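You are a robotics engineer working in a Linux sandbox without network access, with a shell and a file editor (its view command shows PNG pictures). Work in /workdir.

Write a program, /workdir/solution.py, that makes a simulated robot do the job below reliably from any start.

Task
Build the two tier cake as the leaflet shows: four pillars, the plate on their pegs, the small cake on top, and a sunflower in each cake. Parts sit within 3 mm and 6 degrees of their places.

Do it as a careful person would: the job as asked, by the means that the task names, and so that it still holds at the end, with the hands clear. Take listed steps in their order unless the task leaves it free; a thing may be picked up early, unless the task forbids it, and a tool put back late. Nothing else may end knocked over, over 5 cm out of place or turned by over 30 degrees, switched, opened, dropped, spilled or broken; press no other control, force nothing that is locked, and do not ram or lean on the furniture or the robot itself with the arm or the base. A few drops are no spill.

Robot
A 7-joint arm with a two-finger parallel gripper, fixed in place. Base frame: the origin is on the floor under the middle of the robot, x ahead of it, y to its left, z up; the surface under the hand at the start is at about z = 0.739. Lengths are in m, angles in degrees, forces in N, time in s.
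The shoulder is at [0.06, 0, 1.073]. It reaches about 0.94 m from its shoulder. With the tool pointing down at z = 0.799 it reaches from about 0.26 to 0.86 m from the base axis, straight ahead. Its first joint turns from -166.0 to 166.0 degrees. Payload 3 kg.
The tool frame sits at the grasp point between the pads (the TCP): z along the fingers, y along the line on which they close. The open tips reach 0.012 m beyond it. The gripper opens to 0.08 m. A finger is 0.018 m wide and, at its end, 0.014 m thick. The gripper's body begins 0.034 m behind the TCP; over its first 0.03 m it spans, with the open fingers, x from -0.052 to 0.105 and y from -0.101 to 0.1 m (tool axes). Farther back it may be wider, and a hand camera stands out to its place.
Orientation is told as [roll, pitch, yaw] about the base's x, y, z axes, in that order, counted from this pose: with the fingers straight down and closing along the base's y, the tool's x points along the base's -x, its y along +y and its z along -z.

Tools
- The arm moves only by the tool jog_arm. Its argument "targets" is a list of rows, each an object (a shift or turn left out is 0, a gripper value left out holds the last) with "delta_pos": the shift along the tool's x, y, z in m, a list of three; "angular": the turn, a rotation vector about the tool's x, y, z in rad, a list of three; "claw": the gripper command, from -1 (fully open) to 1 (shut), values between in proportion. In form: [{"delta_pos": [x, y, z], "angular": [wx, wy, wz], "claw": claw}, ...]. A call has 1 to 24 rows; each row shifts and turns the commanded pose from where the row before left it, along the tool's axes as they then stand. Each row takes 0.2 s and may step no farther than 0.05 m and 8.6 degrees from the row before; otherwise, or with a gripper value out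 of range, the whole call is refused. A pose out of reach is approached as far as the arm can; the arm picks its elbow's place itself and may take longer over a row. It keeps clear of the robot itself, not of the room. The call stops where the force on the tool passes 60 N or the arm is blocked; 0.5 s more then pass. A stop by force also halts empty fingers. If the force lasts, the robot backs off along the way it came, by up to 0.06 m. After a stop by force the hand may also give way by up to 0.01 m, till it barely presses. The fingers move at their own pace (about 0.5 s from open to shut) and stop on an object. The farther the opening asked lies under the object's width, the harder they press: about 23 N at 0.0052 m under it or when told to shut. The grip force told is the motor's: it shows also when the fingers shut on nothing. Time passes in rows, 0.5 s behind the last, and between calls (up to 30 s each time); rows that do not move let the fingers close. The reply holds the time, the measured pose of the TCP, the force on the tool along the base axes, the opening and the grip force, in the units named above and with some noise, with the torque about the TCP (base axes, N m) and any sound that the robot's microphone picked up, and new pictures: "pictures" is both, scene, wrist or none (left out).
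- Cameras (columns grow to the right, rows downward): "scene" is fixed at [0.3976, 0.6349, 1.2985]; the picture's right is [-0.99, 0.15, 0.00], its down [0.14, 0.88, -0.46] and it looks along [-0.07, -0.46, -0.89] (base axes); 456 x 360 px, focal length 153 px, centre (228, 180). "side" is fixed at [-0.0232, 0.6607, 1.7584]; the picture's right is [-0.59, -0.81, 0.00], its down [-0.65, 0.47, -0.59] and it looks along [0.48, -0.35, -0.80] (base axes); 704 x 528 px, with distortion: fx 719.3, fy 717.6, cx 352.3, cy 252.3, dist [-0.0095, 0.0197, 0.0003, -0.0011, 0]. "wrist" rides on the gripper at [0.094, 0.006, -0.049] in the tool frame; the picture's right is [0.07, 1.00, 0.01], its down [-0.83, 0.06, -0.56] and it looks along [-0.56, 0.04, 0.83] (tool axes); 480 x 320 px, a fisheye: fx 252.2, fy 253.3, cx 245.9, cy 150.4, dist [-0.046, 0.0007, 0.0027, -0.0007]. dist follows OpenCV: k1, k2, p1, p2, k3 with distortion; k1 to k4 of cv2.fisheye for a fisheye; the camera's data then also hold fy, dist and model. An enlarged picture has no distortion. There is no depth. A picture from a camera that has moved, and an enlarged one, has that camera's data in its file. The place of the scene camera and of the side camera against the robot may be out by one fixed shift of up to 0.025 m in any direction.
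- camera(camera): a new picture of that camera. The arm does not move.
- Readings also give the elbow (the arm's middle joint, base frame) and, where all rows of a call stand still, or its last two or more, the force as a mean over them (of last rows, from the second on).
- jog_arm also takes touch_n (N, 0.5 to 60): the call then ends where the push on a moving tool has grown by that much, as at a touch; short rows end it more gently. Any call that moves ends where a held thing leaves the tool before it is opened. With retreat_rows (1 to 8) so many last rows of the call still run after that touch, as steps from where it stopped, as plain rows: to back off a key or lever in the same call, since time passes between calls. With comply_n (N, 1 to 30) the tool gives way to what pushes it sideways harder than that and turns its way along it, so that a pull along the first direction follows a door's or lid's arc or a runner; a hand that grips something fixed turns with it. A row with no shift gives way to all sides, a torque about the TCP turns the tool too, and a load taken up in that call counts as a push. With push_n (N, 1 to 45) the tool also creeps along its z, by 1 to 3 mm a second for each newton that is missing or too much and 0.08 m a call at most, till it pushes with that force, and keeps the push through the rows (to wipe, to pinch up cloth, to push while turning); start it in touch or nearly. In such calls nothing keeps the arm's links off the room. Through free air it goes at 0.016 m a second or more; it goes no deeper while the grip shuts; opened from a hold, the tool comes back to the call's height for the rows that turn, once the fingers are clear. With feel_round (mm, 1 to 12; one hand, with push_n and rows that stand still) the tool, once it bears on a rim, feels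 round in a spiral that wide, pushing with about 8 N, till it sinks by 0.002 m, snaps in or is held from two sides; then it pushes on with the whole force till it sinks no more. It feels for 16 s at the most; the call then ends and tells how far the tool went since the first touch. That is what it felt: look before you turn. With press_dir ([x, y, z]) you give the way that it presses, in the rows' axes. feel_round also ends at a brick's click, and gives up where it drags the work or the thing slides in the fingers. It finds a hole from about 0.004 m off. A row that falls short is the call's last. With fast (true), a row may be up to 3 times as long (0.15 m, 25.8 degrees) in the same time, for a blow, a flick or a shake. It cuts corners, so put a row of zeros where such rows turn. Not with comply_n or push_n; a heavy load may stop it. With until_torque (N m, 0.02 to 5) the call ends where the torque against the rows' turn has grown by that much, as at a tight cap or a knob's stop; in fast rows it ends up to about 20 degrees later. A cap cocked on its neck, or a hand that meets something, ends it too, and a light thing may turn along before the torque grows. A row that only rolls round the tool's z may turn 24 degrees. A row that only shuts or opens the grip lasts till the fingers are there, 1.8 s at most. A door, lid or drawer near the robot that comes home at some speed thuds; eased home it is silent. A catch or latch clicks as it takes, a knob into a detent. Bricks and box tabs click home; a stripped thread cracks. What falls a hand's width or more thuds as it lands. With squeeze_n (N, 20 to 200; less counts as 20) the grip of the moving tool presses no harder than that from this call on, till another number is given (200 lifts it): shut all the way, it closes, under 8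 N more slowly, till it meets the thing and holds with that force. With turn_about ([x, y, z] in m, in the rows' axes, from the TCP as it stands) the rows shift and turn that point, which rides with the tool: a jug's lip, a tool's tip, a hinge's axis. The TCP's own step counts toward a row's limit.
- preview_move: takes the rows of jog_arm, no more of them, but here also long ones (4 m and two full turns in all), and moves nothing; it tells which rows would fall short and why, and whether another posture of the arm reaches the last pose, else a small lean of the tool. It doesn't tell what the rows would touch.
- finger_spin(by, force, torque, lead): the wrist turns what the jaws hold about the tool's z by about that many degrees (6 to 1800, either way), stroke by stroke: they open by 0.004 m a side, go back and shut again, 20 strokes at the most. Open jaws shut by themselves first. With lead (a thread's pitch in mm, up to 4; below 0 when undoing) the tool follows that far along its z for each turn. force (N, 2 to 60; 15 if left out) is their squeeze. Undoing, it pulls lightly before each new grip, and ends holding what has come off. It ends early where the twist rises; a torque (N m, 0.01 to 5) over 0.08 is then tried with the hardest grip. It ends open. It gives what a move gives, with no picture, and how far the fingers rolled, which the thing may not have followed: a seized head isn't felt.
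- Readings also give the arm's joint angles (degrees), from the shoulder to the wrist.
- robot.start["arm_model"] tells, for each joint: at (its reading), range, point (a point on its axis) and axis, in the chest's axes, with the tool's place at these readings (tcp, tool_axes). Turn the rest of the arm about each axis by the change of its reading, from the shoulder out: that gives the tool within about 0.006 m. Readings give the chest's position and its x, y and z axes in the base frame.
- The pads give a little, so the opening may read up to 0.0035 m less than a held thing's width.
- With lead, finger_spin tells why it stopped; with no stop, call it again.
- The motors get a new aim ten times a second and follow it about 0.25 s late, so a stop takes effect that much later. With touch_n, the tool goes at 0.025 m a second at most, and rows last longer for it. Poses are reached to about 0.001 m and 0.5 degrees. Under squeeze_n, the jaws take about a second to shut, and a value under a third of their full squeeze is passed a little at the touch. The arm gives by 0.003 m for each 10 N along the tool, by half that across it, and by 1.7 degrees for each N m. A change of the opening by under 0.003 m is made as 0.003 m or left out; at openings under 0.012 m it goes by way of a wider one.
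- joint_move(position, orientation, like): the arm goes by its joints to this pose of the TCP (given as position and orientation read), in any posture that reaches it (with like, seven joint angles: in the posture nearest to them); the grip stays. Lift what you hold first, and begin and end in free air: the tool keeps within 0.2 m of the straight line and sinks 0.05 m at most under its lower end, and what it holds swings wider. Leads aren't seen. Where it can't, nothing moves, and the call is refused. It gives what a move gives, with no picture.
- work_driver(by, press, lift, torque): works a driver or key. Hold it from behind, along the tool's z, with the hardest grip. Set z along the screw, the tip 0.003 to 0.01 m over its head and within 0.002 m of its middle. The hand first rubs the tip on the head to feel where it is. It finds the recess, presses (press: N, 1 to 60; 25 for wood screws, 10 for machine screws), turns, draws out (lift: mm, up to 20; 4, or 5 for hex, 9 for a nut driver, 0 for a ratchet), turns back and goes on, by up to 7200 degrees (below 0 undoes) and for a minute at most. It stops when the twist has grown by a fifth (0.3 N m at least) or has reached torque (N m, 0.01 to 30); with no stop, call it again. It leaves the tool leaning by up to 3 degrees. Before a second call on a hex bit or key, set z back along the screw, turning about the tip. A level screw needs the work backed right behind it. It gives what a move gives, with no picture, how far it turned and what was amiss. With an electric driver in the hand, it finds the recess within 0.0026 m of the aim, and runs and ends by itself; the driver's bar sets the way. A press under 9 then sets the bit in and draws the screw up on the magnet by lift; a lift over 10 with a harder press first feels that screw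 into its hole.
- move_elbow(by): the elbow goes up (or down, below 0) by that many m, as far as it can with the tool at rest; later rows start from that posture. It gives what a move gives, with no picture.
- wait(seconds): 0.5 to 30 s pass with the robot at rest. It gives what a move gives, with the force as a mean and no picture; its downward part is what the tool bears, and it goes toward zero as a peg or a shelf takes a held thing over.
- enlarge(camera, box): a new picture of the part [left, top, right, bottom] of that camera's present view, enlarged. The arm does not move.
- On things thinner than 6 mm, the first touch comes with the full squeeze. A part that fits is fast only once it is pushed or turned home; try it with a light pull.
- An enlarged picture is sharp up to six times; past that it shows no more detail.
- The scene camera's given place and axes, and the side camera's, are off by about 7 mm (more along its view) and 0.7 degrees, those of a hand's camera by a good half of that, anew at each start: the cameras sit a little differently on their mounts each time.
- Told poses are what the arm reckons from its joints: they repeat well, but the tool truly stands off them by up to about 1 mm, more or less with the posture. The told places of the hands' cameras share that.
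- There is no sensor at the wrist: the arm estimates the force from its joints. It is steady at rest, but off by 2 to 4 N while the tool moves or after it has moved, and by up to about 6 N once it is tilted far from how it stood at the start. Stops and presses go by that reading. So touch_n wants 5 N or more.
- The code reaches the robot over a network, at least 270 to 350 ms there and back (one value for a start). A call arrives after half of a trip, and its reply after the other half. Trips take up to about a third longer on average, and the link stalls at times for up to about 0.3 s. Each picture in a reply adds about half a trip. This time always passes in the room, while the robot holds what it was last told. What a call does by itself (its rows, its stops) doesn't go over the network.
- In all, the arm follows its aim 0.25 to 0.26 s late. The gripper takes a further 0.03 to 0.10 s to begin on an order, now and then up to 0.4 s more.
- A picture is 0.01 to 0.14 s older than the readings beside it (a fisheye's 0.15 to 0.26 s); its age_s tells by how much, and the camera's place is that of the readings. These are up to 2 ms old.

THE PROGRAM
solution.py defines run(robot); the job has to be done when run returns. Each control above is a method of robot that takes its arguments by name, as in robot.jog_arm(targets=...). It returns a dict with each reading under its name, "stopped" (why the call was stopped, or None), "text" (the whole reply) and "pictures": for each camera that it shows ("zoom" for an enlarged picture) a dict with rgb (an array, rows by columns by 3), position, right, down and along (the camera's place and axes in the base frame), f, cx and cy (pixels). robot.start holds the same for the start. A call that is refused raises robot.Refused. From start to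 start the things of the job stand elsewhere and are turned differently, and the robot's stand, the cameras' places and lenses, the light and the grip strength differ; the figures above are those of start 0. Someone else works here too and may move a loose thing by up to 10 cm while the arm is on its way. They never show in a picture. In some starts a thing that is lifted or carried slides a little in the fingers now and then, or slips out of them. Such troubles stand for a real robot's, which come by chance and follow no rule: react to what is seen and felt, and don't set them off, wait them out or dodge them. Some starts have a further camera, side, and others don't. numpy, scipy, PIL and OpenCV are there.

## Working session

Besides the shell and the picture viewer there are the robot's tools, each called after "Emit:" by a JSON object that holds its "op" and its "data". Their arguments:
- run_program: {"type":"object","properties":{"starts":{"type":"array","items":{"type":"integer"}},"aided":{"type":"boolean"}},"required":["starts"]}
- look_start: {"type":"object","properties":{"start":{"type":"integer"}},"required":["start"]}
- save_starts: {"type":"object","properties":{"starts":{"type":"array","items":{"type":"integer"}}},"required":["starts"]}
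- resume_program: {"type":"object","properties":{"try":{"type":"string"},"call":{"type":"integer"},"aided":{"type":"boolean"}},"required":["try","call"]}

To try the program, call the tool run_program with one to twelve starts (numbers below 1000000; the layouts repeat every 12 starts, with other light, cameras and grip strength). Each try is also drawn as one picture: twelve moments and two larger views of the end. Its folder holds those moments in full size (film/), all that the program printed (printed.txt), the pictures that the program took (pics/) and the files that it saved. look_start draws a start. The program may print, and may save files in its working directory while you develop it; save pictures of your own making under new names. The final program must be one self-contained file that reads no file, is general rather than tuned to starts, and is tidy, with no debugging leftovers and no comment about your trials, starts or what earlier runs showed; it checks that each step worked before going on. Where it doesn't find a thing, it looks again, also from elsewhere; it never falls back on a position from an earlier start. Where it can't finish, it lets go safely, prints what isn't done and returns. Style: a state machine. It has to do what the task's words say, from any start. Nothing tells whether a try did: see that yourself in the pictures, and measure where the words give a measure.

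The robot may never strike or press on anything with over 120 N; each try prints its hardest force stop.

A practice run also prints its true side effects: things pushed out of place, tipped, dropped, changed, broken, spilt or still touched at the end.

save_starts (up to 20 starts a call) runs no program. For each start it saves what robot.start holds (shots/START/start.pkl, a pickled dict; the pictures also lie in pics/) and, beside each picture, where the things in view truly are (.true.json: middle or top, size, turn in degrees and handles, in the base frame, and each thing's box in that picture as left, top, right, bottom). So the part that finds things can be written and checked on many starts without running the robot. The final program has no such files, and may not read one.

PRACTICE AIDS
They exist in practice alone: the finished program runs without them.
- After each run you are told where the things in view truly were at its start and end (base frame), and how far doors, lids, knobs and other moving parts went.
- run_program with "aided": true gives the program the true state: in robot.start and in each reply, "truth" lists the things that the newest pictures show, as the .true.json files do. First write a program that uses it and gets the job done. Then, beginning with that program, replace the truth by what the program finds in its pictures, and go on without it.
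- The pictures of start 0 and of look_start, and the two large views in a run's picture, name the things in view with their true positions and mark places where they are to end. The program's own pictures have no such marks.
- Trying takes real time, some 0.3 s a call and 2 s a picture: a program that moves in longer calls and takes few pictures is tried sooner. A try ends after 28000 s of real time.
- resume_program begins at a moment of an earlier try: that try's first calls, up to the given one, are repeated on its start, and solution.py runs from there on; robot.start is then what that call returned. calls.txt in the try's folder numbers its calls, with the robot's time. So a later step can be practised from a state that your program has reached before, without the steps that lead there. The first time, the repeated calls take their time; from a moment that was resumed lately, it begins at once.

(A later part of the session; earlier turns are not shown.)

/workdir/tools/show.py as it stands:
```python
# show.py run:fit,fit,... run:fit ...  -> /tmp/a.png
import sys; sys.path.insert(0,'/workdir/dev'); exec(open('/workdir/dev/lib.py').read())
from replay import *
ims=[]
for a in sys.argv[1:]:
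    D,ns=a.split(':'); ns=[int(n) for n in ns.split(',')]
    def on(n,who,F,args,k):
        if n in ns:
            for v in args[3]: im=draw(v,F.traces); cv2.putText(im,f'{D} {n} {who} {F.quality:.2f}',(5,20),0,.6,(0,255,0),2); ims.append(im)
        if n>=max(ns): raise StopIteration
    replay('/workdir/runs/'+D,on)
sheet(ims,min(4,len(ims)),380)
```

```bash
cd /workdir && for s in 61 65 67 70; do echo == $s; tools/lg 031_start$s 'check_cake' | grep -v 'not done\|true [lpfr]'; done
```

```text
== 61

 117.5 fit13 check_cake q 0.92 p [258.33 486.82 840.13] tilt [ 0.09 -0.04] hd 104.7 11.6:0.91/48 10.1:0.77/106 5:0.97/144 moved [-0.04 -0.14 0.05] |0.0283 5.8
 119.4 held [11.26 0.16 54.74] axis [-11.7 -0.59] tcp in part [-0.36 -0.27 56.87] err 0.18 fit16 sq 0.125 q 0.85 2/7
 119.4 STATE insert sunflower in the large cake call 70
 121.8 #71 5 [0.2581 0.487 0.9024] [-0.3 -11.9 61.3] F [0.4 -0.1 0.3] gap 0.0283 5.2
 121.8 true sunflower pick [0.259 0.487 0.87] yaw -12.0 tilt 0 [0.845 0.895] |0.0283 5.3
 123.1 held [12.73 0.14 53.92] axis [-12.25 -0.64] tcp in part [-0.73 0.74 56.37] err 0.18 fit24 sq 0.137 q 0.81 3/7
 125.2 #74 3 [0.2579 0.4875 0.898] [-1.0 -12.6 60.9] F [1.9 -0.3 0.7] gap 0.0283 5.6
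 125.2 true sunflower pick [0.259 0.488 0.866] yaw -13.0 tilt 1 [0.839 0.892]
 130.8 #75 24 t7 [0.2586 0.4877 0.8734] [-0.8 -12.3 61.3] F [0.1 0.0 1.2] gap 0.0283 5.9
 130.8 true sunflower pick [0.259 0.487 0.841] yaw -13.0 tilt 4 [0.812 0.87]
 132.3 #76 10 t7 [0.2586 0.4877 0.8733] [-0.8 -12.3 61.3] F [0.4 -0.1 1.0] gap 0.0284 6.3 TOUCH r4 |0.0283 5.4
 133.6 held [17.35 0.53 52.01] axis [-16.59 -0.92] tcp in part [-0.78 1.41 55.77] err 0.21 fit32 sq 0.147 q 0.78 4/7
 133.6 PRINT insert: the sunflower does not go home
== 65

 115.6 fit13 check_cake q 0.93 p [560.39 161.11 832.64] tilt [0.01 0.02] hd 52.4 11.6:0.91/48 10.1:0.78/64 5:0.95/95 moved [-0.02 -0.13 -0.02] |0.0299 5.1
 117.5 held [ 1.41 -0.24 54.4 ] axis [-0.65 -0.33] tcp in part [-0.09 0.97 54.76] err 0.10 fit17 sq 0.101 q 0.95 3/7
 117.5 STATE insert sunflower in the large cake call 70
 119.9 #71 5 [0.5605 0.1616 0.8941] [-0.5 -0.4 22.0] F [-0.5 0.2 -0.8] gap 0.0299 4.7
 119.9 true sunflower pick [0.561 0.161 0.862] yaw 158.0 tilt 1 [0.836 0.888] |0.0297 5.2
 121.2 held [ 2.46 -0.35 56.43] axis [-1.07 -0.05] tcp in part [ 0.33 1.44 56.83] err 0.14 fit24 sq 0.106 q 0.93 3/7
 123.1 #74 2 [0.5619 0.1625 0.8911] [-0.2 -1.1 23.5] F [-0.9 0.0 1.2] gap 0.0297 5.1
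 123.1 true sunflower pick [0.563 0.163 0.859] yaw 159.0 tilt 1 [0.832 0.886]
 124.7 #75 4 [0.5617 0.1626 0.892] [-0.3 -1.1 23.5] F [-1.1 0.1 1.6] gap 0.0297 5.0
 126.4 #76 4 [0.5609 0.1619 0.891] [-0.3 -1.1 23.5] F [-1.2 0.4 1.1] gap 0.0297 4.3
 128.0 #77 4 [0.562 0.1619 0.8915] [-0.3 -1.1 23.5] F [0.4 1.3 0.7] gap 0.0297 4.6
 129.6 #78 4 [0.5612 0.162 0.8919] [-0.3 -1.1 23.5] F [-1.3 1.5 0.5] gap 0.0297 4.8
 135.2 #79 24 t7 [0.5612 0.1625 0.8682] [0.0 -1.2 23.4] F [-0.6 -2.4 1.3] gap 0.0299 4.7
 135.2 true sunflower pick [0.561 0.162 0.836] yaw 159.0 tilt 3 [0.807 0.865]
 137.9 #80 11 t7 [0.5614 0.1621 0.8626] [0.0 -1.3 23.5] F [0.0 0.0 0.5] gap 0.0297 7.6 TOUCH r9
 137.9 true sunflower pick [0.561 0.162 0.83] yaw 159.0 tilt 3 [0.802 0.859] |0.0299 5.3
 139.2 held [ 5.23 -1.65 56.35] axis [-5.1 2.01] tcp in part [ 0.39 0.01 56.98] err 0.21 fit30 sq 0.090 q 0.89 2/7
 139.2 PRINT insert: the sunflower does not go home
== 67

 118.4 fit13 check_cake q 0.90 p [ 566.29 -349.43 838.5 ] tilt [0.01 0.01] hd 6.9 11.6:0.86/32 10.1:0.73/55 5:0.94/72 moved [0.19 0.1 0.01] |0.0316 5.5
 120.1 held [ 1.34 -0.53 55.14] axis [-0.28 0.01] tcp in part [ 1.11 0.21 52.63] err 0.12 fit18 sq 0.108 q 0.95 4/7
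 120.1 STATE insert sunflower in the large cake call 72
 122.5 #73 5 [0.5678 -0.3501 0.9008] [-0.2 -0.8 -37.8] F [-0.6 1.5 2.2] gap 0.0316 5.5
 122.5 true sunflower pick [0.567 -0.35 0.871] yaw 108.0 tilt 1 [0.843 0.899] |0.0316 5.7
 123.8 held [ 2.55 -0.6 54.51] axis [-0.64 0.13] tcp in part [ 1.91 -0.04 52.05] err 0.13 fit26 sq 0.118 q 0.95 5/7
 125.8 #76 3 [0.5673 -0.3498 0.8955] [0.3 -0.6 -38.3] F [-0.4 1.7 1.8] gap 0.0316 5.4
 125.8 true sunflower pick [0.567 -0.35 0.866] yaw 107.0 tilt 1 [0.838 0.894]
 127.4 #77 4 [0.5678 -0.3501 0.8952] [0.3 -0.6 -38.3] F [-1.2 1.4 1.9] gap 0.0316 5.6
 129.0 #78 4 [0.5685 -0.3516 0.8954] [0.3 -0.6 -38.3] F [-0.9 1.1 1.7] gap 0.0316 6.0
 129.0 true sunflower pick [0.569 -0.352 0.866] yaw 107.0 tilt 1 [0.838 0.894]
 130.6 #79 4 [0.5677 -0.35 0.8957] [0.3 -0.6 -38.3] F [-1.3 1.4 2.9] gap 0.0316 5.8
 132.2 #80 4 [0.5678 -0.3501 0.8956] [0.3 -0.6 -38.3] F [-1.5 1.6 2.6] gap 0.0316 5.2
 137.8 #81 24 t7 [0.5679 -0.3507 0.8714] [0.3 -0.6 -37.8] F [-1.4 1.4 2.8] gap 0.0316 5.8
 137.8 true sunflower pick [0.567 -0.35 0.842] yaw 108.0 tilt 3 [0.812 0.872]
 140.3 #82 13 t7 [0.5679 -0.3502 0.865] [0.3 -0.6 -37.8] F [-1.4 2.8 2.9] gap 0.032 6.4 TOUCH r9
 140.3 true sunflower pick [0.567 -0.35 0.836] yaw 108.0 tilt 3 [0.806 0.866] |0.0318 6.0
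 141.6 held [ 4.85 -0.89 54.41] axis [-3.77 0.96] tcp in part [ 1.16 -0.32 52.12] err 0.21 fit32 sq 0.101 q 0.94 4/7
 141.6 PRINT insert: the sunflower does not go home
== 70

 118.7 fit13 check_cake q 0.91 p [577.14 217.13 834.84] tilt [0.03 0.05] hd 24.9 11.6:0.91/49 10.1:0.73/81 5:0.96/108 moved [ 0.11 -0.1 -0.08] |0.0299 5.9
 120.5 held [12.2 -0.43 55.24] axis [-12.08 0.11] tcp in part [-0.03 0.42 55.82] err 0.20 fit18 sq 0.125 q 0.85 4/7
 120.5 STATE insert sunflower in the large cake call 72
 123.0 #73 5 [0.5779 0.2175 0.8978] [0.2 -12.3 25.0] F [-0.9 -0.2 -0.1] gap 0.0299 5.5
 123.0 true sunflower pick [0.578 0.218 0.867] yaw 143.0 tilt 0 [0.841 0.893] |0.0299 5.6
 124.3 held [13.47 -0.57 54.45] axis [-12.4 0.22] tcp in part [ 0.69 1.21 55.32] err 0.19 fit26 sq 0.136 q 0.86 5/7
 126.3 #76 3 [0.578 0.2177 0.8933] [0.2 -12.3 25.5] F [-1.2 -0.8 -0.1] gap 0.0299 5.3
 126.3 true sunflower pick [0.578 0.218 0.863] yaw 144.0 tilt 0 [0.836 0.889]
 127.9 #77 4 [0.579 0.2182 0.8937] [0.2 -12.3 25.5] F [-0.9 1.0 -0.4] gap 0.0299 5.2
 129.5 #78 4 [0.5778 0.2185 0.8934] [0.2 -12.3 25.5] F [-0.5 -0.3 -0.4] gap 0.0299 5.1
 131.1 #79 4 [0.5779 0.2181 0.8934] [0.2 -12.3 25.5] F [-2.0 -0.3 -1.2] gap 0.0299 5.9
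 132.7 #80 4 [0.5794 0.2177 0.8944] [0.2 -12.3 25.5] F [-1.8 -1.5 -1.2] gap 0.0299 5.2
 134.4 #81 4 [0.578 0.2182 0.8928] [0.2 -12.3 25.5] F [-1.2 0.7 0.4] gap 0.0299 5.3
 140.0 #82 24 t7 [0.5783 0.2185 0.8681] [0.3 -12.6 25.2] F [-1.4 -1.3 -2.6] gap 0.0299 5.8
 140.0 true sunflower pick [0.577 0.218 0.838] yaw 144.0 tilt 2 [0.809 0.866]
 142.6 #83 11 t7 [0.5785 0.218 0.8611] [0.2 -12.6 25.2] F [-1.9 -1.0 1.2] gap 0.0302 5.5 TOUCH r9
 142.6 true sunflower pick [0.577 0.218 0.83] yaw 144.0 tilt 3 [0.801 0.859] |0.0299 5.1
 143.9 held [15.38 -0.45 53.92] axis [-14.84 0.17] tcp in part [ 0.42 0.82 55.32] err 0.25 fit31 sq 0.118 q 0.76 3/7
 143.9 PRINT insert: the sunflower does not go home
```

```bash
cd /workdir && tools/lg 031_start68 'STATE carry pillar 1' | grep -v 'not done\|true [lpfr]'; tools/lg 031_start62 'STATE carry plate' | grep -v 'not done\|true [lpfr]';  tools/lg 031_start71 'STATE pick' | grep -v 'not done\|true [lpr]' | cut -c1-150; python tools/show.py 031_start61:16,24 031_start65:17,24 031_start67:18,26 031_start70:18,26
```

```text
 180.3 STATE carry pillar 1 call 104 |0.0184 26.5
 181.7 fit38 check_grip q 0.82 p [293.19 403. 802.71] tilt [ 0.78 -0.25] hd 0.0 3:0.82/177 moved [ 0.29 0.72 -0.5 ]
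 181.7 held [-1.21 -0.31 87.53] axis [ 0.78 -0.09] tcp in part [-0.4 0.22 89.38] err 0.22 fit38 sq 0.000 q 0.82 0/1
 188.3 #108 24 [0.5746 0.2706 0.9725] [-0.2 0.6 29.0] F [-0.8 1.1 0.5] gap 0.0182 26.6
 188.3 true white cake pillar [0.576 0.27 0.931] yaw -165.0 tilt 1 [0.883 0.979]
 189.6 #109 2 [0.5746 0.2706 0.9685] [-0.2 0.6 29.0] F [0.1 -0.2 0.9] gap 0.0182 26.3
 189.6 true white cake pillar [0.576 0.27 0.927] yaw -165.0 tilt 1 [0.879 0.975] |0.0182 26.5
 191.0 fit39 check_cake q 0.94 p [513.83 273.49 839.68] tilt [-0.09 0.12] hd -1.0 17.1:0.94/80 40.25:0.92/132 38.85:0.96/132 10.1:0.71/96 5:0.96/120 moved [0.11 1.11 0.03 |0.0182 25.9
 192.9 fit40 check_grip q 0.61 p [575.37 270.03 879.98] tilt [-0.19 -1.05] hd -31.0 3:0.61/177 moved [ 0.4 -0.21 -1.21]
 192.9 held [-1.47 -0.68 88.74] axis [1.37 0.39] tcp in part [ 0.27 0.62 90.63] err 0.34 fit40 sq 0.000 q 0.61 0/1
 192.9 STATE insert pillar 1 call 113
 195.3 #114 5 [0.5762 0.2734 0.9347] [0.7 1.3 29.0] F [-1.3 -0.9 0.4] gap 0.0182 26.3
 195.3 true white cake pillar [0.576 0.273 0.894] yaw -165.0 tilt 1 [0.846 0.942] |0.0182 26.3
 196.7 fit41 check_grip q 0.68 p [574.71 273.56 846.83] tilt [0.43 0.62] hd -31.0 3:0.68/173 moved [-0.58 0.07 0.31]
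 196.7 held [-0.99 -0.34 88.44] axis [ 0.93 -0.07] tcp in part [-0.18 0.63 90.31] err 0.31 fit41 sq 0.000 q 0.68 0/1
 198.7 #117 3 [0.5755 0.2728 0.931] [0.0 1.1 29.0] F [-1.5 0.1 0.1] gap 0.0182 26.6
 198.7 true white cake pillar [0.576 0.272 0.89] yaw -165.0 tilt 1 [0.841 0.938]
 200.3 #118 4 [0.5753 0.2728 0.9307] [0.0 1.1 29.0] F [-2.6 0.1 0.0] gap 0.0182 26.5
 202.0 #119 4 [0.5764 0.2737 0.9307] [0.0 1.1 29.0] F [-2.7 -0.2 1.4] gap 0.0182 26.7
 203.6 #120 4 [0.5766 0.2725 0.9301] [0.0 1.1 29.0] F [-2.1 0.5 1.8] gap 0.0182 26.4
 205.2 #121 4 [0.5751 0.2733 0.9313] [0.0 1.1 29.0] F [-1.3 0.1 1.2] gap 0.0182 26.6
 207.0 #122 4 [0.5761 0.2725 0.931] [0.0 1.1 29.0] F [-2.0 -0.1 0.7] gap 0.0182 26.3
 208.7 #123 4 [0.5761 0.2735 0.93] [0.0 1.1 29.0] F [-1.3 -0.3 1.8] gap 0.0182 26.5
 208.7 true white cake pillar [0.577 0.273 0.889] yaw -165.0 tilt 1 [0.841 0.937]
 210.3 #124 4 [0.5765 0.2726 0.9312] [0.0 1.1 29.0] F [-0.7 0.7 0.4] gap 0.0182 26.3
 211.9 #125 4 [0.5753 0.2732 0.93] [0.0 1.1 29.0] F [-0.3 0.9 -0.2] gap 0.0182 26.5
 213.7 #126 4 [0.5759 0.273 0.9312] [0.0 1.1 29.0] F [-0.4 0.7 0.0] gap 0.0182 26.0
 219.3 #127 24 t7 [0.5761 0.2731 0.9075] [0.0 1.1 29.0] F [-1.0 -0.6 2.0] gap 0.0182 27.0
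 219.3 true white cake pillar [0.577 0.273 0.866] yaw -165.0 tilt 1 [0.818 0.915]
 223.6 #128 13 t7 [0.576 0.2731 0.8945] [0.0 1.1 29.0] F [-0.5 -0.6 3.4] gap 0.0184 26.8
 223.6 true white cake pillar [0.576 0.273 0.854] yaw -165.0 tilt 1 [0.805 0.902]
 223.6 true sunflower pick [0.514 0.273 0.831] yaw -13.0 tilt 0 [0.806 0.857] |0.0184 26.5
 224.9 fit42 check_grip q 0.48 p [573.27 269.8 804.46] tilt [-1.93 1.23] hd -31.0 3:0.48/184 moved [-2.4 -2.46 -1.54]
 224.9 PRINT insert: the pillar is not in the hand

 467.0 STATE carry plate on the pillars call 282 |0.0205 24.1
 468.3 fit71 check_grip q 0.91 p [663.65 131.03 786.06] tilt [ 0.07 -0. ] hd 21.1 78.4:0.94/187 4.25:0.95/102 3.9:0.42/33 moved [-0.66 0.29 0.24]
 468.3 held [ 0.67 -0.06 28.91] axis [0.28 0.11] tcp in part [ 0.76 -0.2 28.27] err 0.26 fit71 sq 0.000 q 0.91 0/1
 474.0 #286 19 [0.4799 0.2964 1.0188] [0.1 0.2 51.4] F [0.9 -0.5 -0.9] gap 0.0205 23.9
 474.0 true white separator plate [0.48 0.296 1.009] yaw -67.0 tilt 0 [0.989 1.028] |0.0205 24.6
 475.3 fit72 check_cake q 0.54 p [329. 399.21 832.97] tilt [ 0.22 -0.08] hd 66.3 17.1:0.44/85 40.25:0.75/97 38.85:0.58/96 3:0.49/529 moved [0.6 3.92 0.2 ]
 479.2 #289 12 [0.3293 0.3994 0.9683] [0.1 0.2 51.3] F [1.5 -1.2 -1.0] gap 0.0205 24.1
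 479.2 true white separator plate [0.329 0.399 0.958] yaw -67.0 tilt 0 [0.939 0.977] |0.0205 24.1
 480.5 fit73 check_grip q 0.91 p [329.3 398.98 939.43] tilt [ 0.2 -0.07] hd 66.7 78.4:0.94/186 4.25:0.83/102 3.9:0.71/33 moved [ 0.03 -0.07 -0.04]
 480.5 held [ 0.71 -0.12 28.95] axis [0.34 0.03] tcp in part [ 0.86 -0.13 28.31] err 0.28 fit73 sq 0.000 q 0.91 0/1
 480.5 STATE insert plate on the pillars call 291
 482.9 #292 5 [0.3284 0.4005 0.9352] [0.1 0.3 50.8] F [1.0 -0.6 1.0] gap 0.0205 24.5
 482.9 true white separator plate [0.328 0.4 0.925] yaw -68.0 tilt 0 [0.906 0.944] |0.0205 24.4
 484.2 fit74 check_grip q 0.83 p [328.98 399.56 905.73] tilt [0.05 0.04] hd 66.3 78.4:0.82/186 4.25:0.81/102 3.9:0.68/33 moved [ 0.01 0.11 -0.01]
 484.2 held [ 0.62 -0.06 28.97] axis [0.21 0.02] tcp in part [ 0.69 -0.14 28.32] err 0.28 fit74 sq 0.000 q 0.83 0/1
 486.2 #295 3 [0.3289 0.4 0.9304] [0.1 0.3 50.8] F [0.4 -1.2 -0.7] gap 0.0205 24.8
 486.2 true white separator plate [0.329 0.4 0.92] yaw -67.0 tilt 0 [0.901 0.939]
 487.9 #296 4 [0.3297 0.3994 0.9308] [0.1 0.3 50.8] F [-0.3 -0.7 -0.5] gap 0.0205 24.3
 487.9 true white separator plate [0.33 0.399 0.921] yaw -67.0 tilt 0 [0.902 0.94]
 489.5 #297 4 [0.33 0.3998 0.9299] [0.1 0.3 50.8] F [0.0 -0.3 -0.1] gap 0.0205 24.2
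 491.1 #298 4 [0.3296 0.4005 0.9314] [0.1 0.3 50.8] F [0.4 -0.9 -2.3] gap 0.0205 24.0
 492.8 #299 4 [0.3287 0.3995 0.9303] [0.1 0.3 50.8] F [0.2 0.2 -0.3] gap 0.0205 24.7
 492.8 true white separator plate [0.328 0.399 0.921] yaw -67.0 tilt 0 [0.902 0.94]
 494.4 #300 4 [0.3302 0.3997 0.9305] [0.1 0.3 50.8] F [-0.3 0.3 -0.8] gap 0.0205 24.2
 496.1 #301 4 [0.3291 0.4 0.9304] [0.1 0.3 50.8] F [-0.3 -0.6 -1.0] gap 0.0205 23.8
 498.2 #302 10 t7 [0.3292 0.4 0.9287] [0.1 0.3 50.5] F [0.3 1.3 -0.7] gap 0.0205 20.8 TOUCH r6 |0.0205 21.2
 499.5 fit75 check_grip q 0.84 p [329.33 399.94 900.53] tilt [0.07 0.17] hd 66.8 78.4:0.83/187 4.25:0.86/102 3.9:0.63/33 moved [-0.01 0.07 0.87]
 499.5 held [ 0.58 -0.01 28.1 ] axis [ 0.13 -0.1 ] tcp in part [ 0.61 -0.12 27.48] err 0.27 fit75 sq 0.000 q 0.84 0/1
 499.5 PRINT insert: the plate does not go home

 142.8 STATE pick sunflower in the large cake call 73
 146.4 #75 3 [0.0762 0.5276 0.9703] [-0.1 0.0 88.1] F [0.5 0.6 0.1] gap 0.0481 0.0
 148.7 #76 7 [0.188 0.5981 0.873] [-2.3 0.5 73.1] F [-0.3 -0.5 -1.0] gap 0.0481 0.0 |0.0481 0.0
 150.2 fit11 pick q 0.99 p [191.95 595.36 747.08] tilt [-1.24 -1.9 ] hd 27.7 17.1:0.94/85 40.25:0.96/132 38.85:0.96/132 moved [ 0.06 -0.08 0.14]
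 154.4 #79 14 t9 [0.1902 0.5966 0.8032] [-2.3 0.5 72.6] F [0.5 -0.1 -1.1] gap 0.0481 0.0
 156.1 #80 3 [0.1903 0.5966 0.8035] [-1.9 0.9 72.6] F [-0.2 -0.2 0.7] gap 0.0317 3.7 |0.0313 3.1 |0.0311 2.7
 161.7 #83 9 [0.1899 0.5957 0.854] [-1.9 0.9 72.6] F [0.7 -0.2 -0.5] gap 0.0311 2.2
 161.7 true sunflower pick [0.19 0.595 0.823] yaw 93.0 tilt 2 [0.795 0.852]
 161.7 STATE carry sunflower in the large cake call 83 |0.0311 2.7
 163.2 held [ 0.31 0.56 56.06] axis [ 0.11 -1.12] tcp in part [-0.08 0.65 53.88] err 0.15 fit14 sq 0.106 q 0.94 2/7
 170.2 #87 24 [0.5202 0.3879 0.9385] [-1.1 -0.1 35.4] F [0.4 -0.6 0.3] gap 0.0311 2.3
 170.2 true sunflower pick [0.52 0.387 0.908] yaw 53.0 tilt 1 [0.88 0.936]
 171.6 #88 2 [0.5251 0.3818 0.938] [-1.2 -0.1 34.6] F [0.4 0.4 -0.1] gap 0.0311 3.0
 171.6 true sunflower pick [0.525 0.381 0.908] yaw 52.0 tilt 1 [0.88 0.935] |0.0311 2.6
 173.0 fit19 check_cake q 0.98 p [525.51 382.29 840.91] tilt [0.03 0.01] hd 5.1 11.6:0.91/49 10.1:0.93/62 5:0.95/88 moved [-0.11 -0. 0.05] |0.0311 2.5
 175.0 held [ 1.65 0.39 55.4 ] axis [-0.31 -0.65] tcp in part [ 0.69 1.12 53.25] err 0.13 fit23 sq 0.117 q 0.94 3/7
 175.0 STATE insert sunflower in the large cake call 92
 177.7 #93 5 [0.526 0.3834 0.903] [-0.8 -0.5 37.8] F [0.2 -0.5 -0.3] gap 0.0311 2.2
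 177.7 true sunflower pick [0.526 0.383 0.872] yaw 55.0 tilt 1 [0.844 0.901] |0.0311 2.4
 179.1 held [ 1.97 0.37 55.19] axis [-0.32 -0.67] tcp in part [ 0.87 1.37 53.06] err 0.15 fit30 sq 0.117 q 0.95 3/7
 181.5 #96 3 [0.5264 0.384 0.8988] [-0.8 -0.1 37.8] F [-0.4 -0.1 1.4] gap 0.0311 2.2
 181.5 true sunflower pick [0.526 0.383 0.868] yaw 55.0 tilt 1 [0.841 0.896]
 183.2 #97 4 [0.5263 0.3838 0.8982] [-0.8 -0.1 37.8] F [1.1 0.8 0.4] gap 0.0311 2.6
 184.8 #98 4 [0.5273 0.3833 0.899] [-0.8 -0.1 38.2] F [-0.3 0.8 0.6] gap 0.0311 2.8
 186.6 #99 4 [0.5271 0.3843 0.899] [-0.8 -0.1 38.2] F [0.5 -1.5 -0.9] gap 0.0311 2.8
 188.3 #100 4 [0.5261 0.3837 0.8979] [-0.8 -0.1 38.2] F [0.3 0.7 -0.8] gap 0.0311 2.9
 190.0 #101 4 [0.527 0.3833 0.8986] [-0.8 -0.1 38.2] F [0.0 -1.6 -0.9] gap 0.0311 2.6
 191.7 #102 4 [0.5264 0.3841 0.8986] [-0.8 -0.1 38.2] F [-0.9 0.0 -1.0] gap 0.0311 2.8
 197.4 #103 24 t7 [0.5268 0.3838 0.8744] [-0.8 -0.1 38.2] F [0.1 0.1 -0.7] gap 0.0311 2.2
 197.4 true sunflower pick [0.525 0.383 0.844] yaw 55.0 tilt 3 [0.814 0.874]
 200.9 #104 12 t7 [0.5267 0.3837 0.8639] [-0.8 -0.1 38.2] F [0.3 -0.7 -0.3] gap 0.0317 4.1 TOUCH r12
 200.9 true sunflower pick [0.525 0.382 0.834] yaw 53.0 tilt 3 [0.805 0.863] |0.0311 2.5
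 202.5 held [ 4.57 0.07 54.77] axis [-3.12 -0.12] tcp in part [ 0.93 1.2 52.8 ] err 0.17 fit36 sq 0.107 q 0.96 2/7
 202.5 PRINT insert: the sunflower does not go home
```

View /tmp/a.png

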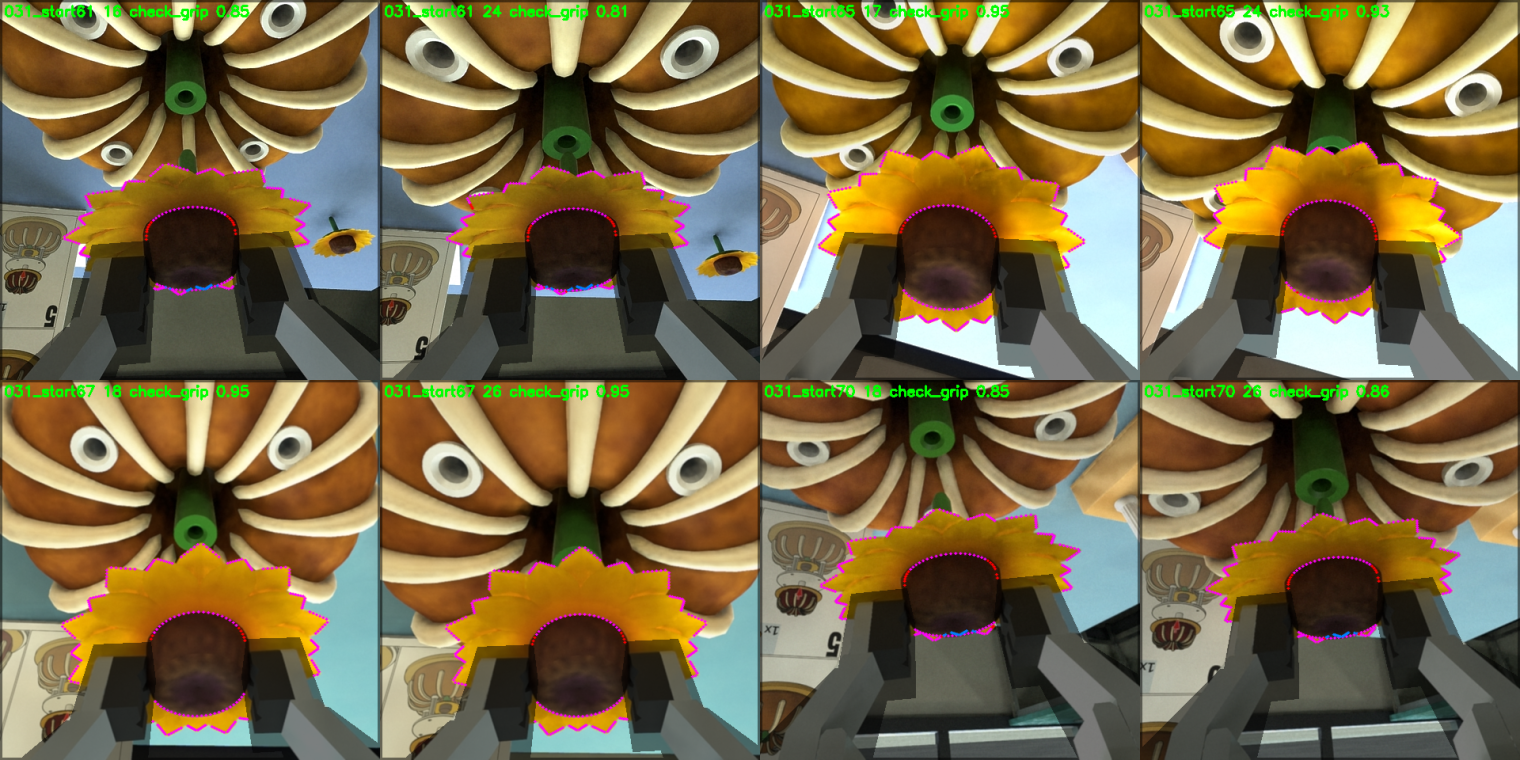

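```bash
cd /workdir && sed -i 's/sheet(ims,min(4,len(ims)),380)/n=min(4,len(ims)) if len(ims)!=6 else 3; sheet(ims,n,min(720,1520\/\/n))/' tools/show.py; grep -n 'verify q\|check_cake' runs/031_start62/log.txt | cut -c1-220; python tools/show.py 031_start68:38,40,42 031_start62:72,65
```

```text
65: 119.2   fit13 check_cake q 0.92 p [326.35 395.91 832.82] tilt [0.01 0.04] hd 67.0 11.6:0.85/28 10.1:0.77/66 5:0.95/92 moved [ 0.25 -0.29  0.04]
89: 148.5   fit35 verify q 0.99 p [326.85 396.07 800.04] tilt [ 0.04 -0.03] hd -36.5 17.1:0.97/165 40.25:0.98/264 38.85:0.98/264 moved [0.5  0.17 0.49]
115: 182.1   fit39 check_cake q 0.93 p [325.77 396.79 832.83] tilt [0.02 0.13] hd 67.0 17.1:0.94/80 40.25:0.93/104 38.85:0.90/108 10.1:0.71/81 5:0.96/108 moved [-0.59  0.88  0.05]
147: 219.7   fit43 verify q 0.75 p [351.58 455.62 799.52] tilt [ 0.19 -0.22] hd -23.0 3:0.75/282 moved [ 0.65 -0.48 -0.13]
174: 255.6   fit47 check_cake q 0.95 p [326.09 394.43 832.76] tilt [0.   0.09] hd 66.7 17.1:0.94/85 40.25:0.95/96 38.85:0.95/106 3:0.00/0 10.1:0.68/77 5:0.96/108 moved [ 0.33 -2.37 -0.02]
207: 295.0   fit51 verify q 0.76 p [266.28 419.69 799.62] tilt [0.04 0.49] hd -53.3 3:0.76/284 moved [-0.65 -0.25 -0.03]
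236: 334.0   fit55 check_cake q 0.67 p [328.   397.61 832.82] tilt [0.06 0.01] hd 66.7 17.1:0.94/84 40.25:0.78/132 38.85:0.92/132 3:0.37/389 10.1:0.78/55 5:0.94/72 moved [1.91 3.19 0.05]
263: 363.3   fit59 verify q 0.71 p [387.   372.11 799.63] tilt [ 0.17 -0.07] hd -23.3 3:0.71/282 moved [-0.16  0.   -0.02]
291: 400.4   fit63 check_cake q 0.69 p [328.4  395.29 832.88] tilt [-0.04 -0.19] hd 66.8 17.1:0.90/46 40.25:0.92/96 38.85:0.95/93 3:0.49/431 10.1:0.84/27 5:0.88/36 moved [ 0.4  -2.32  0.1 ]
323: 438.5   fit67 verify q 0.78 p [302.37 335.47 799.75] tilt [-0.25  0.39] hd -23.2 3:0.78/288 moved [-0.65 -0.61  0.1 ]
351: 475.3   fit72 check_cake q 0.54 p [329.   399.21 832.97] tilt [ 0.22 -0.08] hd 66.3 17.1:0.44/85 40.25:0.75/97 38.85:0.58/96 3:0.49/529 moved [0.6  3.92 0.2 ]
```

View /tmp/a.png

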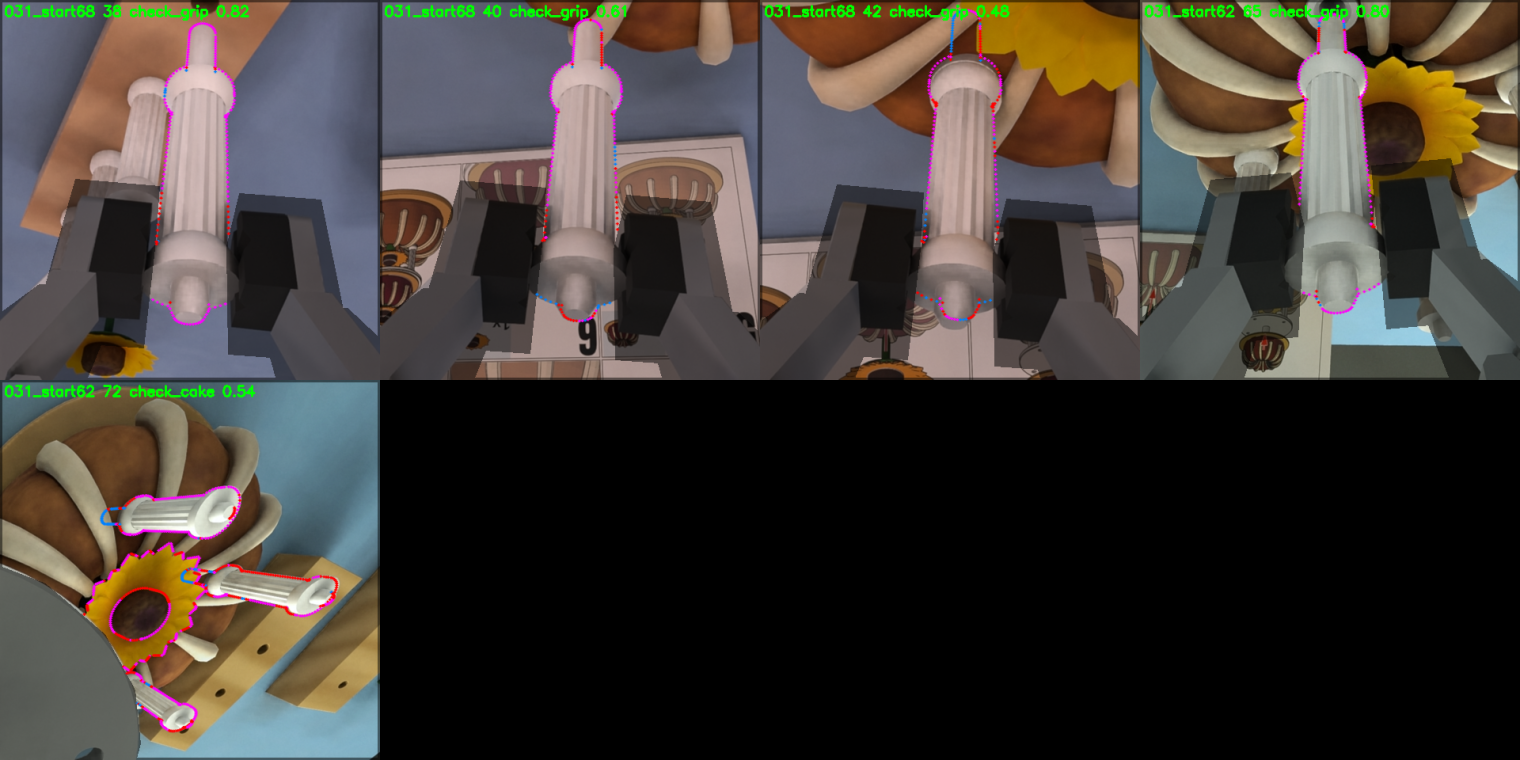

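```bash
cd /workdir && grep -h CAL runs/031_*/log.txt | cut -c8-120; grep -B3 -A1 'check_cake' runs/031_start62/log.txt | grep -v ' true ' | cut -c1-135; grep 'check_cake\|verify q\|CAL' runs/031_start63/log.txt | cut -c1-100
```

```text
  CAL [454.13 201.84 838.17] 38.906813952525034 S 1.0337 table 0.7397 [4.35 0.6  2.78] [0.01 0.28 0.36]
  CAL [258.37 486.96 840.09] 104.68918397285647 S 0.9827 table 0.7464 [3.88 3.09 8.44] [ 0.29 -0.04 -0.13]
  CAL [326.1  396.19 832.78] 66.94171761434521 S 1.0226 table 0.7353 [3.63 1.57 3.95] [-0.19 -0.16  0.45]
  CAL [509.25 147.01 843.3 ] 58.546129128818066 S 1.0118 table 0.7469 [4.49 1.96 0.06] [ 0.13 -0.07  0.91]
  CAL [342.04 461.7  825.54] 34.7286806727076 S 0.9813 table 0.7320 [ 0.28 -0.77 -1.62] [ 0.42 -0.59  0.72]
  CAL [560.41 161.24 832.66] 52.410349459555256 S 0.9936 table 0.7380 [-1.93  1.92 -1.39] [0.57 0.04 0.16]
  CAL [436.24 237.3  829.76] 52.85543511751917 S 0.9994 table 0.7345 [0.02 1.56 1.97] [-0.16 -0.65 -0.03]
  CAL [ 566.1  -349.53  838.49] 6.916079379172053 S 1.0478 table 0.7386 [ 0.18  0.02 -1.08] [ 0.1   0.16 -0.28]
  CAL [513.47 272.79 839.65] -0.9817987070364599 S 0.9794 table 0.7463 [-1.94 -0.34 -0.33] [ 0.12 -0.37  0.39]
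  CAL [594.37 140.86 830.12] 37.765586356173415 S 0.9733 table 0.7374 [-3.19  1.61  9.43] [ 0.22 -0.11 -0.16]
  CAL [577.03 217.24 834.91] 24.812976906513022 S 1.0136 table 0.7383 [1.16 3.14 4.21] [ 0.31  0.29 -0.16]
  CAL [525.62 382.3  840.86] 5.100939716909211 S 1.0404 table 0.7417 [ 1.58 -1.31  4.87] [-0.32  0.01 -0.37]
 117.8  #66 jog_ 9  [0.3267, 0.3958, 0.9285] [1.7, 0.5, 51.7] F [-0.9, 1.1, -0.5] gap 0.0302 3.4   j59,-3
 119.2  #67 wait 0 {'seconds': 0.5} [0.3267, 0.3958, 0.9285] [1.7, 0.5, 51.7] F [-0.7, 1.0, -0.3] gap 0.0302 3.3   j59,-3
 119.2   fit13 check_cake q 0.92 p [326.35 395.91 832.82] tilt [0.01 0.04] hd 67.0 11.6:0.85/28 10.1:0.77/66 5:0.95/92 moved [ 0.25 -0.
 121.0  #69 wait 0 {'seconds': 0.5} [0.3267, 0.3958, 0.9285] [1.7, 0.5, 51.7] F [-0.8, 0.8, -0.3] gap 0.0302 3.1   j59,-3
--
 180.8  #106 jog_ 17  [0.3524, 0.4558, 0.9627] [-0.6, 0.4, 52.2] F [-0.5, 0.8, 0.1] gap 0.019 20.7   j60,-3
 182.1  #107 wait 0 {'seconds': 0.5} [0.3523, 0.4559, 0.9627] [-0.6, 0.4, 52.2] F [-0.4, 0.7, 0.0] gap 0.019 20.8   j60,-3
 182.1   fit39 check_cake q 0.93 p [325.77 396.79 832.83] tilt [0.02 0.13] hd 67.0 17.1:0.94/80 40.25:0.93/104 38.85:0.90/108 10.1:0.71
 184.0  #109 wait 0 {'seconds': 0.5} [0.3523, 0.4559, 0.9627] [-0.6, 0.4, 52.2] F [-0.1, 0.8, 0.1] gap 0.019 20.9   j60,-3
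--
 254.2  #152 jog_ 21  [0.2656, 0.4217, 0.9648] [0.8, -0.1, 22.2] F [-0.1, 0.9, 0.0] gap 0.0192 17.1   j64,0
 255.6  #153 wait 0 {'seconds': 0.5} [0.2655, 0.4219, 0.9648] [0.8, -0.1, 22.2] F [0.0, 0.6, 0.0] gap 0.0192 17.2   j64,0
 255.6   fit47 check_cake q 0.95 p [326.09 394.43 832.76] tilt [0.   0.09] hd 66.7 17.1:0.94/85 40.25:0.95/96 38.85:0.95/106 3:0.00/0 1
 257.5  #155 wait 0 {'seconds': 0.5} [0.2655, 0.4219, 0.9648] [0.8, -0.1, 21.7] F [0.4, 0.2, 0.6] gap 0.0192 18.1   j64,0
--
 332.7  #199 jog_ 5  [0.3851, 0.3698, 0.964] [-0.4, 0.2, 51.6] F [-0.2, -0.8, 1.6] gap 0.0192 20.3   j56,-7
 334.0  #200 wait 0 {'seconds': 0.5} [0.3851, 0.3698, 0.9641] [-0.4, 0.2, 51.6] F [-0.2, -1.1, 1.7] gap 0.0192 20.6   j56,-7
 334.0   fit55 check_cake q 0.67 p [328.   397.61 832.82] tilt [0.06 0.01] hd 66.7 17.1:0.94/84 40.25:0.78/132 38.85:0.92/132 3:0.37/38
 335.9  #202 wait 0 {'seconds': 0.5} [0.3851, 0.3698, 0.9641] [-0.4, 0.2, 51.6] F [-0.3, -1.1, 1.7] gap 0.0192 20.5   j56,-7
--
 399.1  #240 jog_ 5  [0.3015, 0.3385, 0.9636] [0.5, -0.1, 51.8] F [-0.5, 0.6, 0.7] gap 0.0192 17.2   j62,-8
 400.4  #241 wait 0 {'seconds': 0.5} [0.3015, 0.3386, 0.9637] [0.5, -0.1, 51.8] F [-0.4, 0.6, 0.7] gap 0.0192 17.0   j62,-8
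 400.4   fit63 check_cake q 0.69 p [328.4  395.29 832.88] tilt [-0.04 -0.19] hd 66.8 17.1:0.90/46 40.25:0.92/96 38.85:0.95/93 3:0.49/43
 402.4  #243 wait 0 {'seconds': 0.5} [0.3015, 0.3386, 0.9637] [0.5, -0.1, 51.8] F [-0.5, 0.8, 0.7] gap 0.0192 16.9   j62,-8
--
 474.0  #286 jog_ 19  [0.4799, 0.2964, 1.0188] [0.1, 0.2, 51.4] F [0.9, -0.5, -0.9] gap 0.0205 23.9   j28,7
 475.3  #287 wait 0 {'seconds': 0.5} [0.48, 0.2963, 1.0186] [0.1, 0.2, 51.3] F [0.9, -0.8, -0.9] gap 0.0205 24.6   j28,7
 475.3   fit72 check_cake q 0.54 p [329.   399.21 832.97] tilt [ 0.22 -0.08] hd 66.3 17.1:0.44/85 40.25:0.75/97 38.85:0.58/96 3:0.49/52
 479.2  #289 jog_ 12  [0.3293, 0.3994, 0.9683] [0.1, 0.2, 51.3] F [1.5, -1.2, -1.0] gap 0.0205 24.1   j37,18
  65.6   CAL [509.25 147.01 843.3 ] 58.546129128818066 S 1.0118 table 0.7469 [4.49 1.96 0.06] [ 0.13
 120.2   fit13 check_cake q 0.91 p [509.26 146.63 843.25] tilt [0.01 0.  ] hd 58.6 11.6:0.91/49 10.1
 155.5   fit35 verify q 0.99 p [509.31 146.37 810.98] tilt [ 0.14 -0.1 ] hd 73.7 17.1:0.97/165 40.25
 190.0   fit39 check_cake q 0.93 p [508.91 146.94 843.33] tilt [0.07 0.16] hd 58.6 17.1:0.94/80 40.2
 224.8   fit43 verify q 0.75 p [542.07 201.83 811.01] tilt [ 0.16 -0.51] hd -16.4 3:0.75/288 moved [
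 261.0   fit47 check_cake q 0.96 p [509.36 145.83 843.31] tilt [ 0.09 -0.02] hd 58.5 17.1:0.94/85 40
 297.6   fit51 verify q 0.77 p [454.34 179.17 810.39] tilt [0.06 0.19] hd -16.5 3:0.77/292 moved [-0
 335.7   fit55 check_cake q 0.83 p [509.76 147.15 843.39] tilt [ 0.15 -0.04] hd 58.7 17.1:0.94/80 40
 367.2   fit59 verify q 0.72 p [564.53 114.06 810.92] tilt [ 0.12 -0.63] hd -31.3 3:0.72/280 moved [
 406.0   fit63 check_cake q 0.82 p [509.64 146.12 843.43] tilt [-0.   -0.13] hd 58.6 17.1:0.94/84 40
 441.1   fit67 verify q 0.77 p [475.88  91.78 810.06] tilt [0.   0.38] hd -16.4 3:0.77/295 moved [-0
 485.5   fit72 check_cake q 0.60 p [508.32 146.   843.47] tilt [ 0.02 -0.18] hd 58.8 17.1:0.94/85 40
 523.1   fit76 verify q 0.97 p [508.74 145.99 903.31] tilt [-0.17  0.03] hd 148.7 78.4:0.98/424 4.25
 574.5   fit87 check_cake q 0.87 p [507.35 145.99 843.34] tilt [0.07 0.06] hd 59.0 78.4:0.97/150 4.2
 599.5   fit109 verify q 0.85 p [509.   148.19 909.26] tilt [0.05 0.26] hd 59.0 72.7:0.95/269 57.3:0
 659.6   fit120 check_cake q 0.92 p [510.44 146.26 843.3 ] tilt [-0.  0.] hd 59.0 78.4:0.92/133 4.25
 699.6   fit142 verify q 0.99 p [510.41 145.78 934.91] tilt [-0.05  0.21] hd 179.1 17.1:0.97/160 40.
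```

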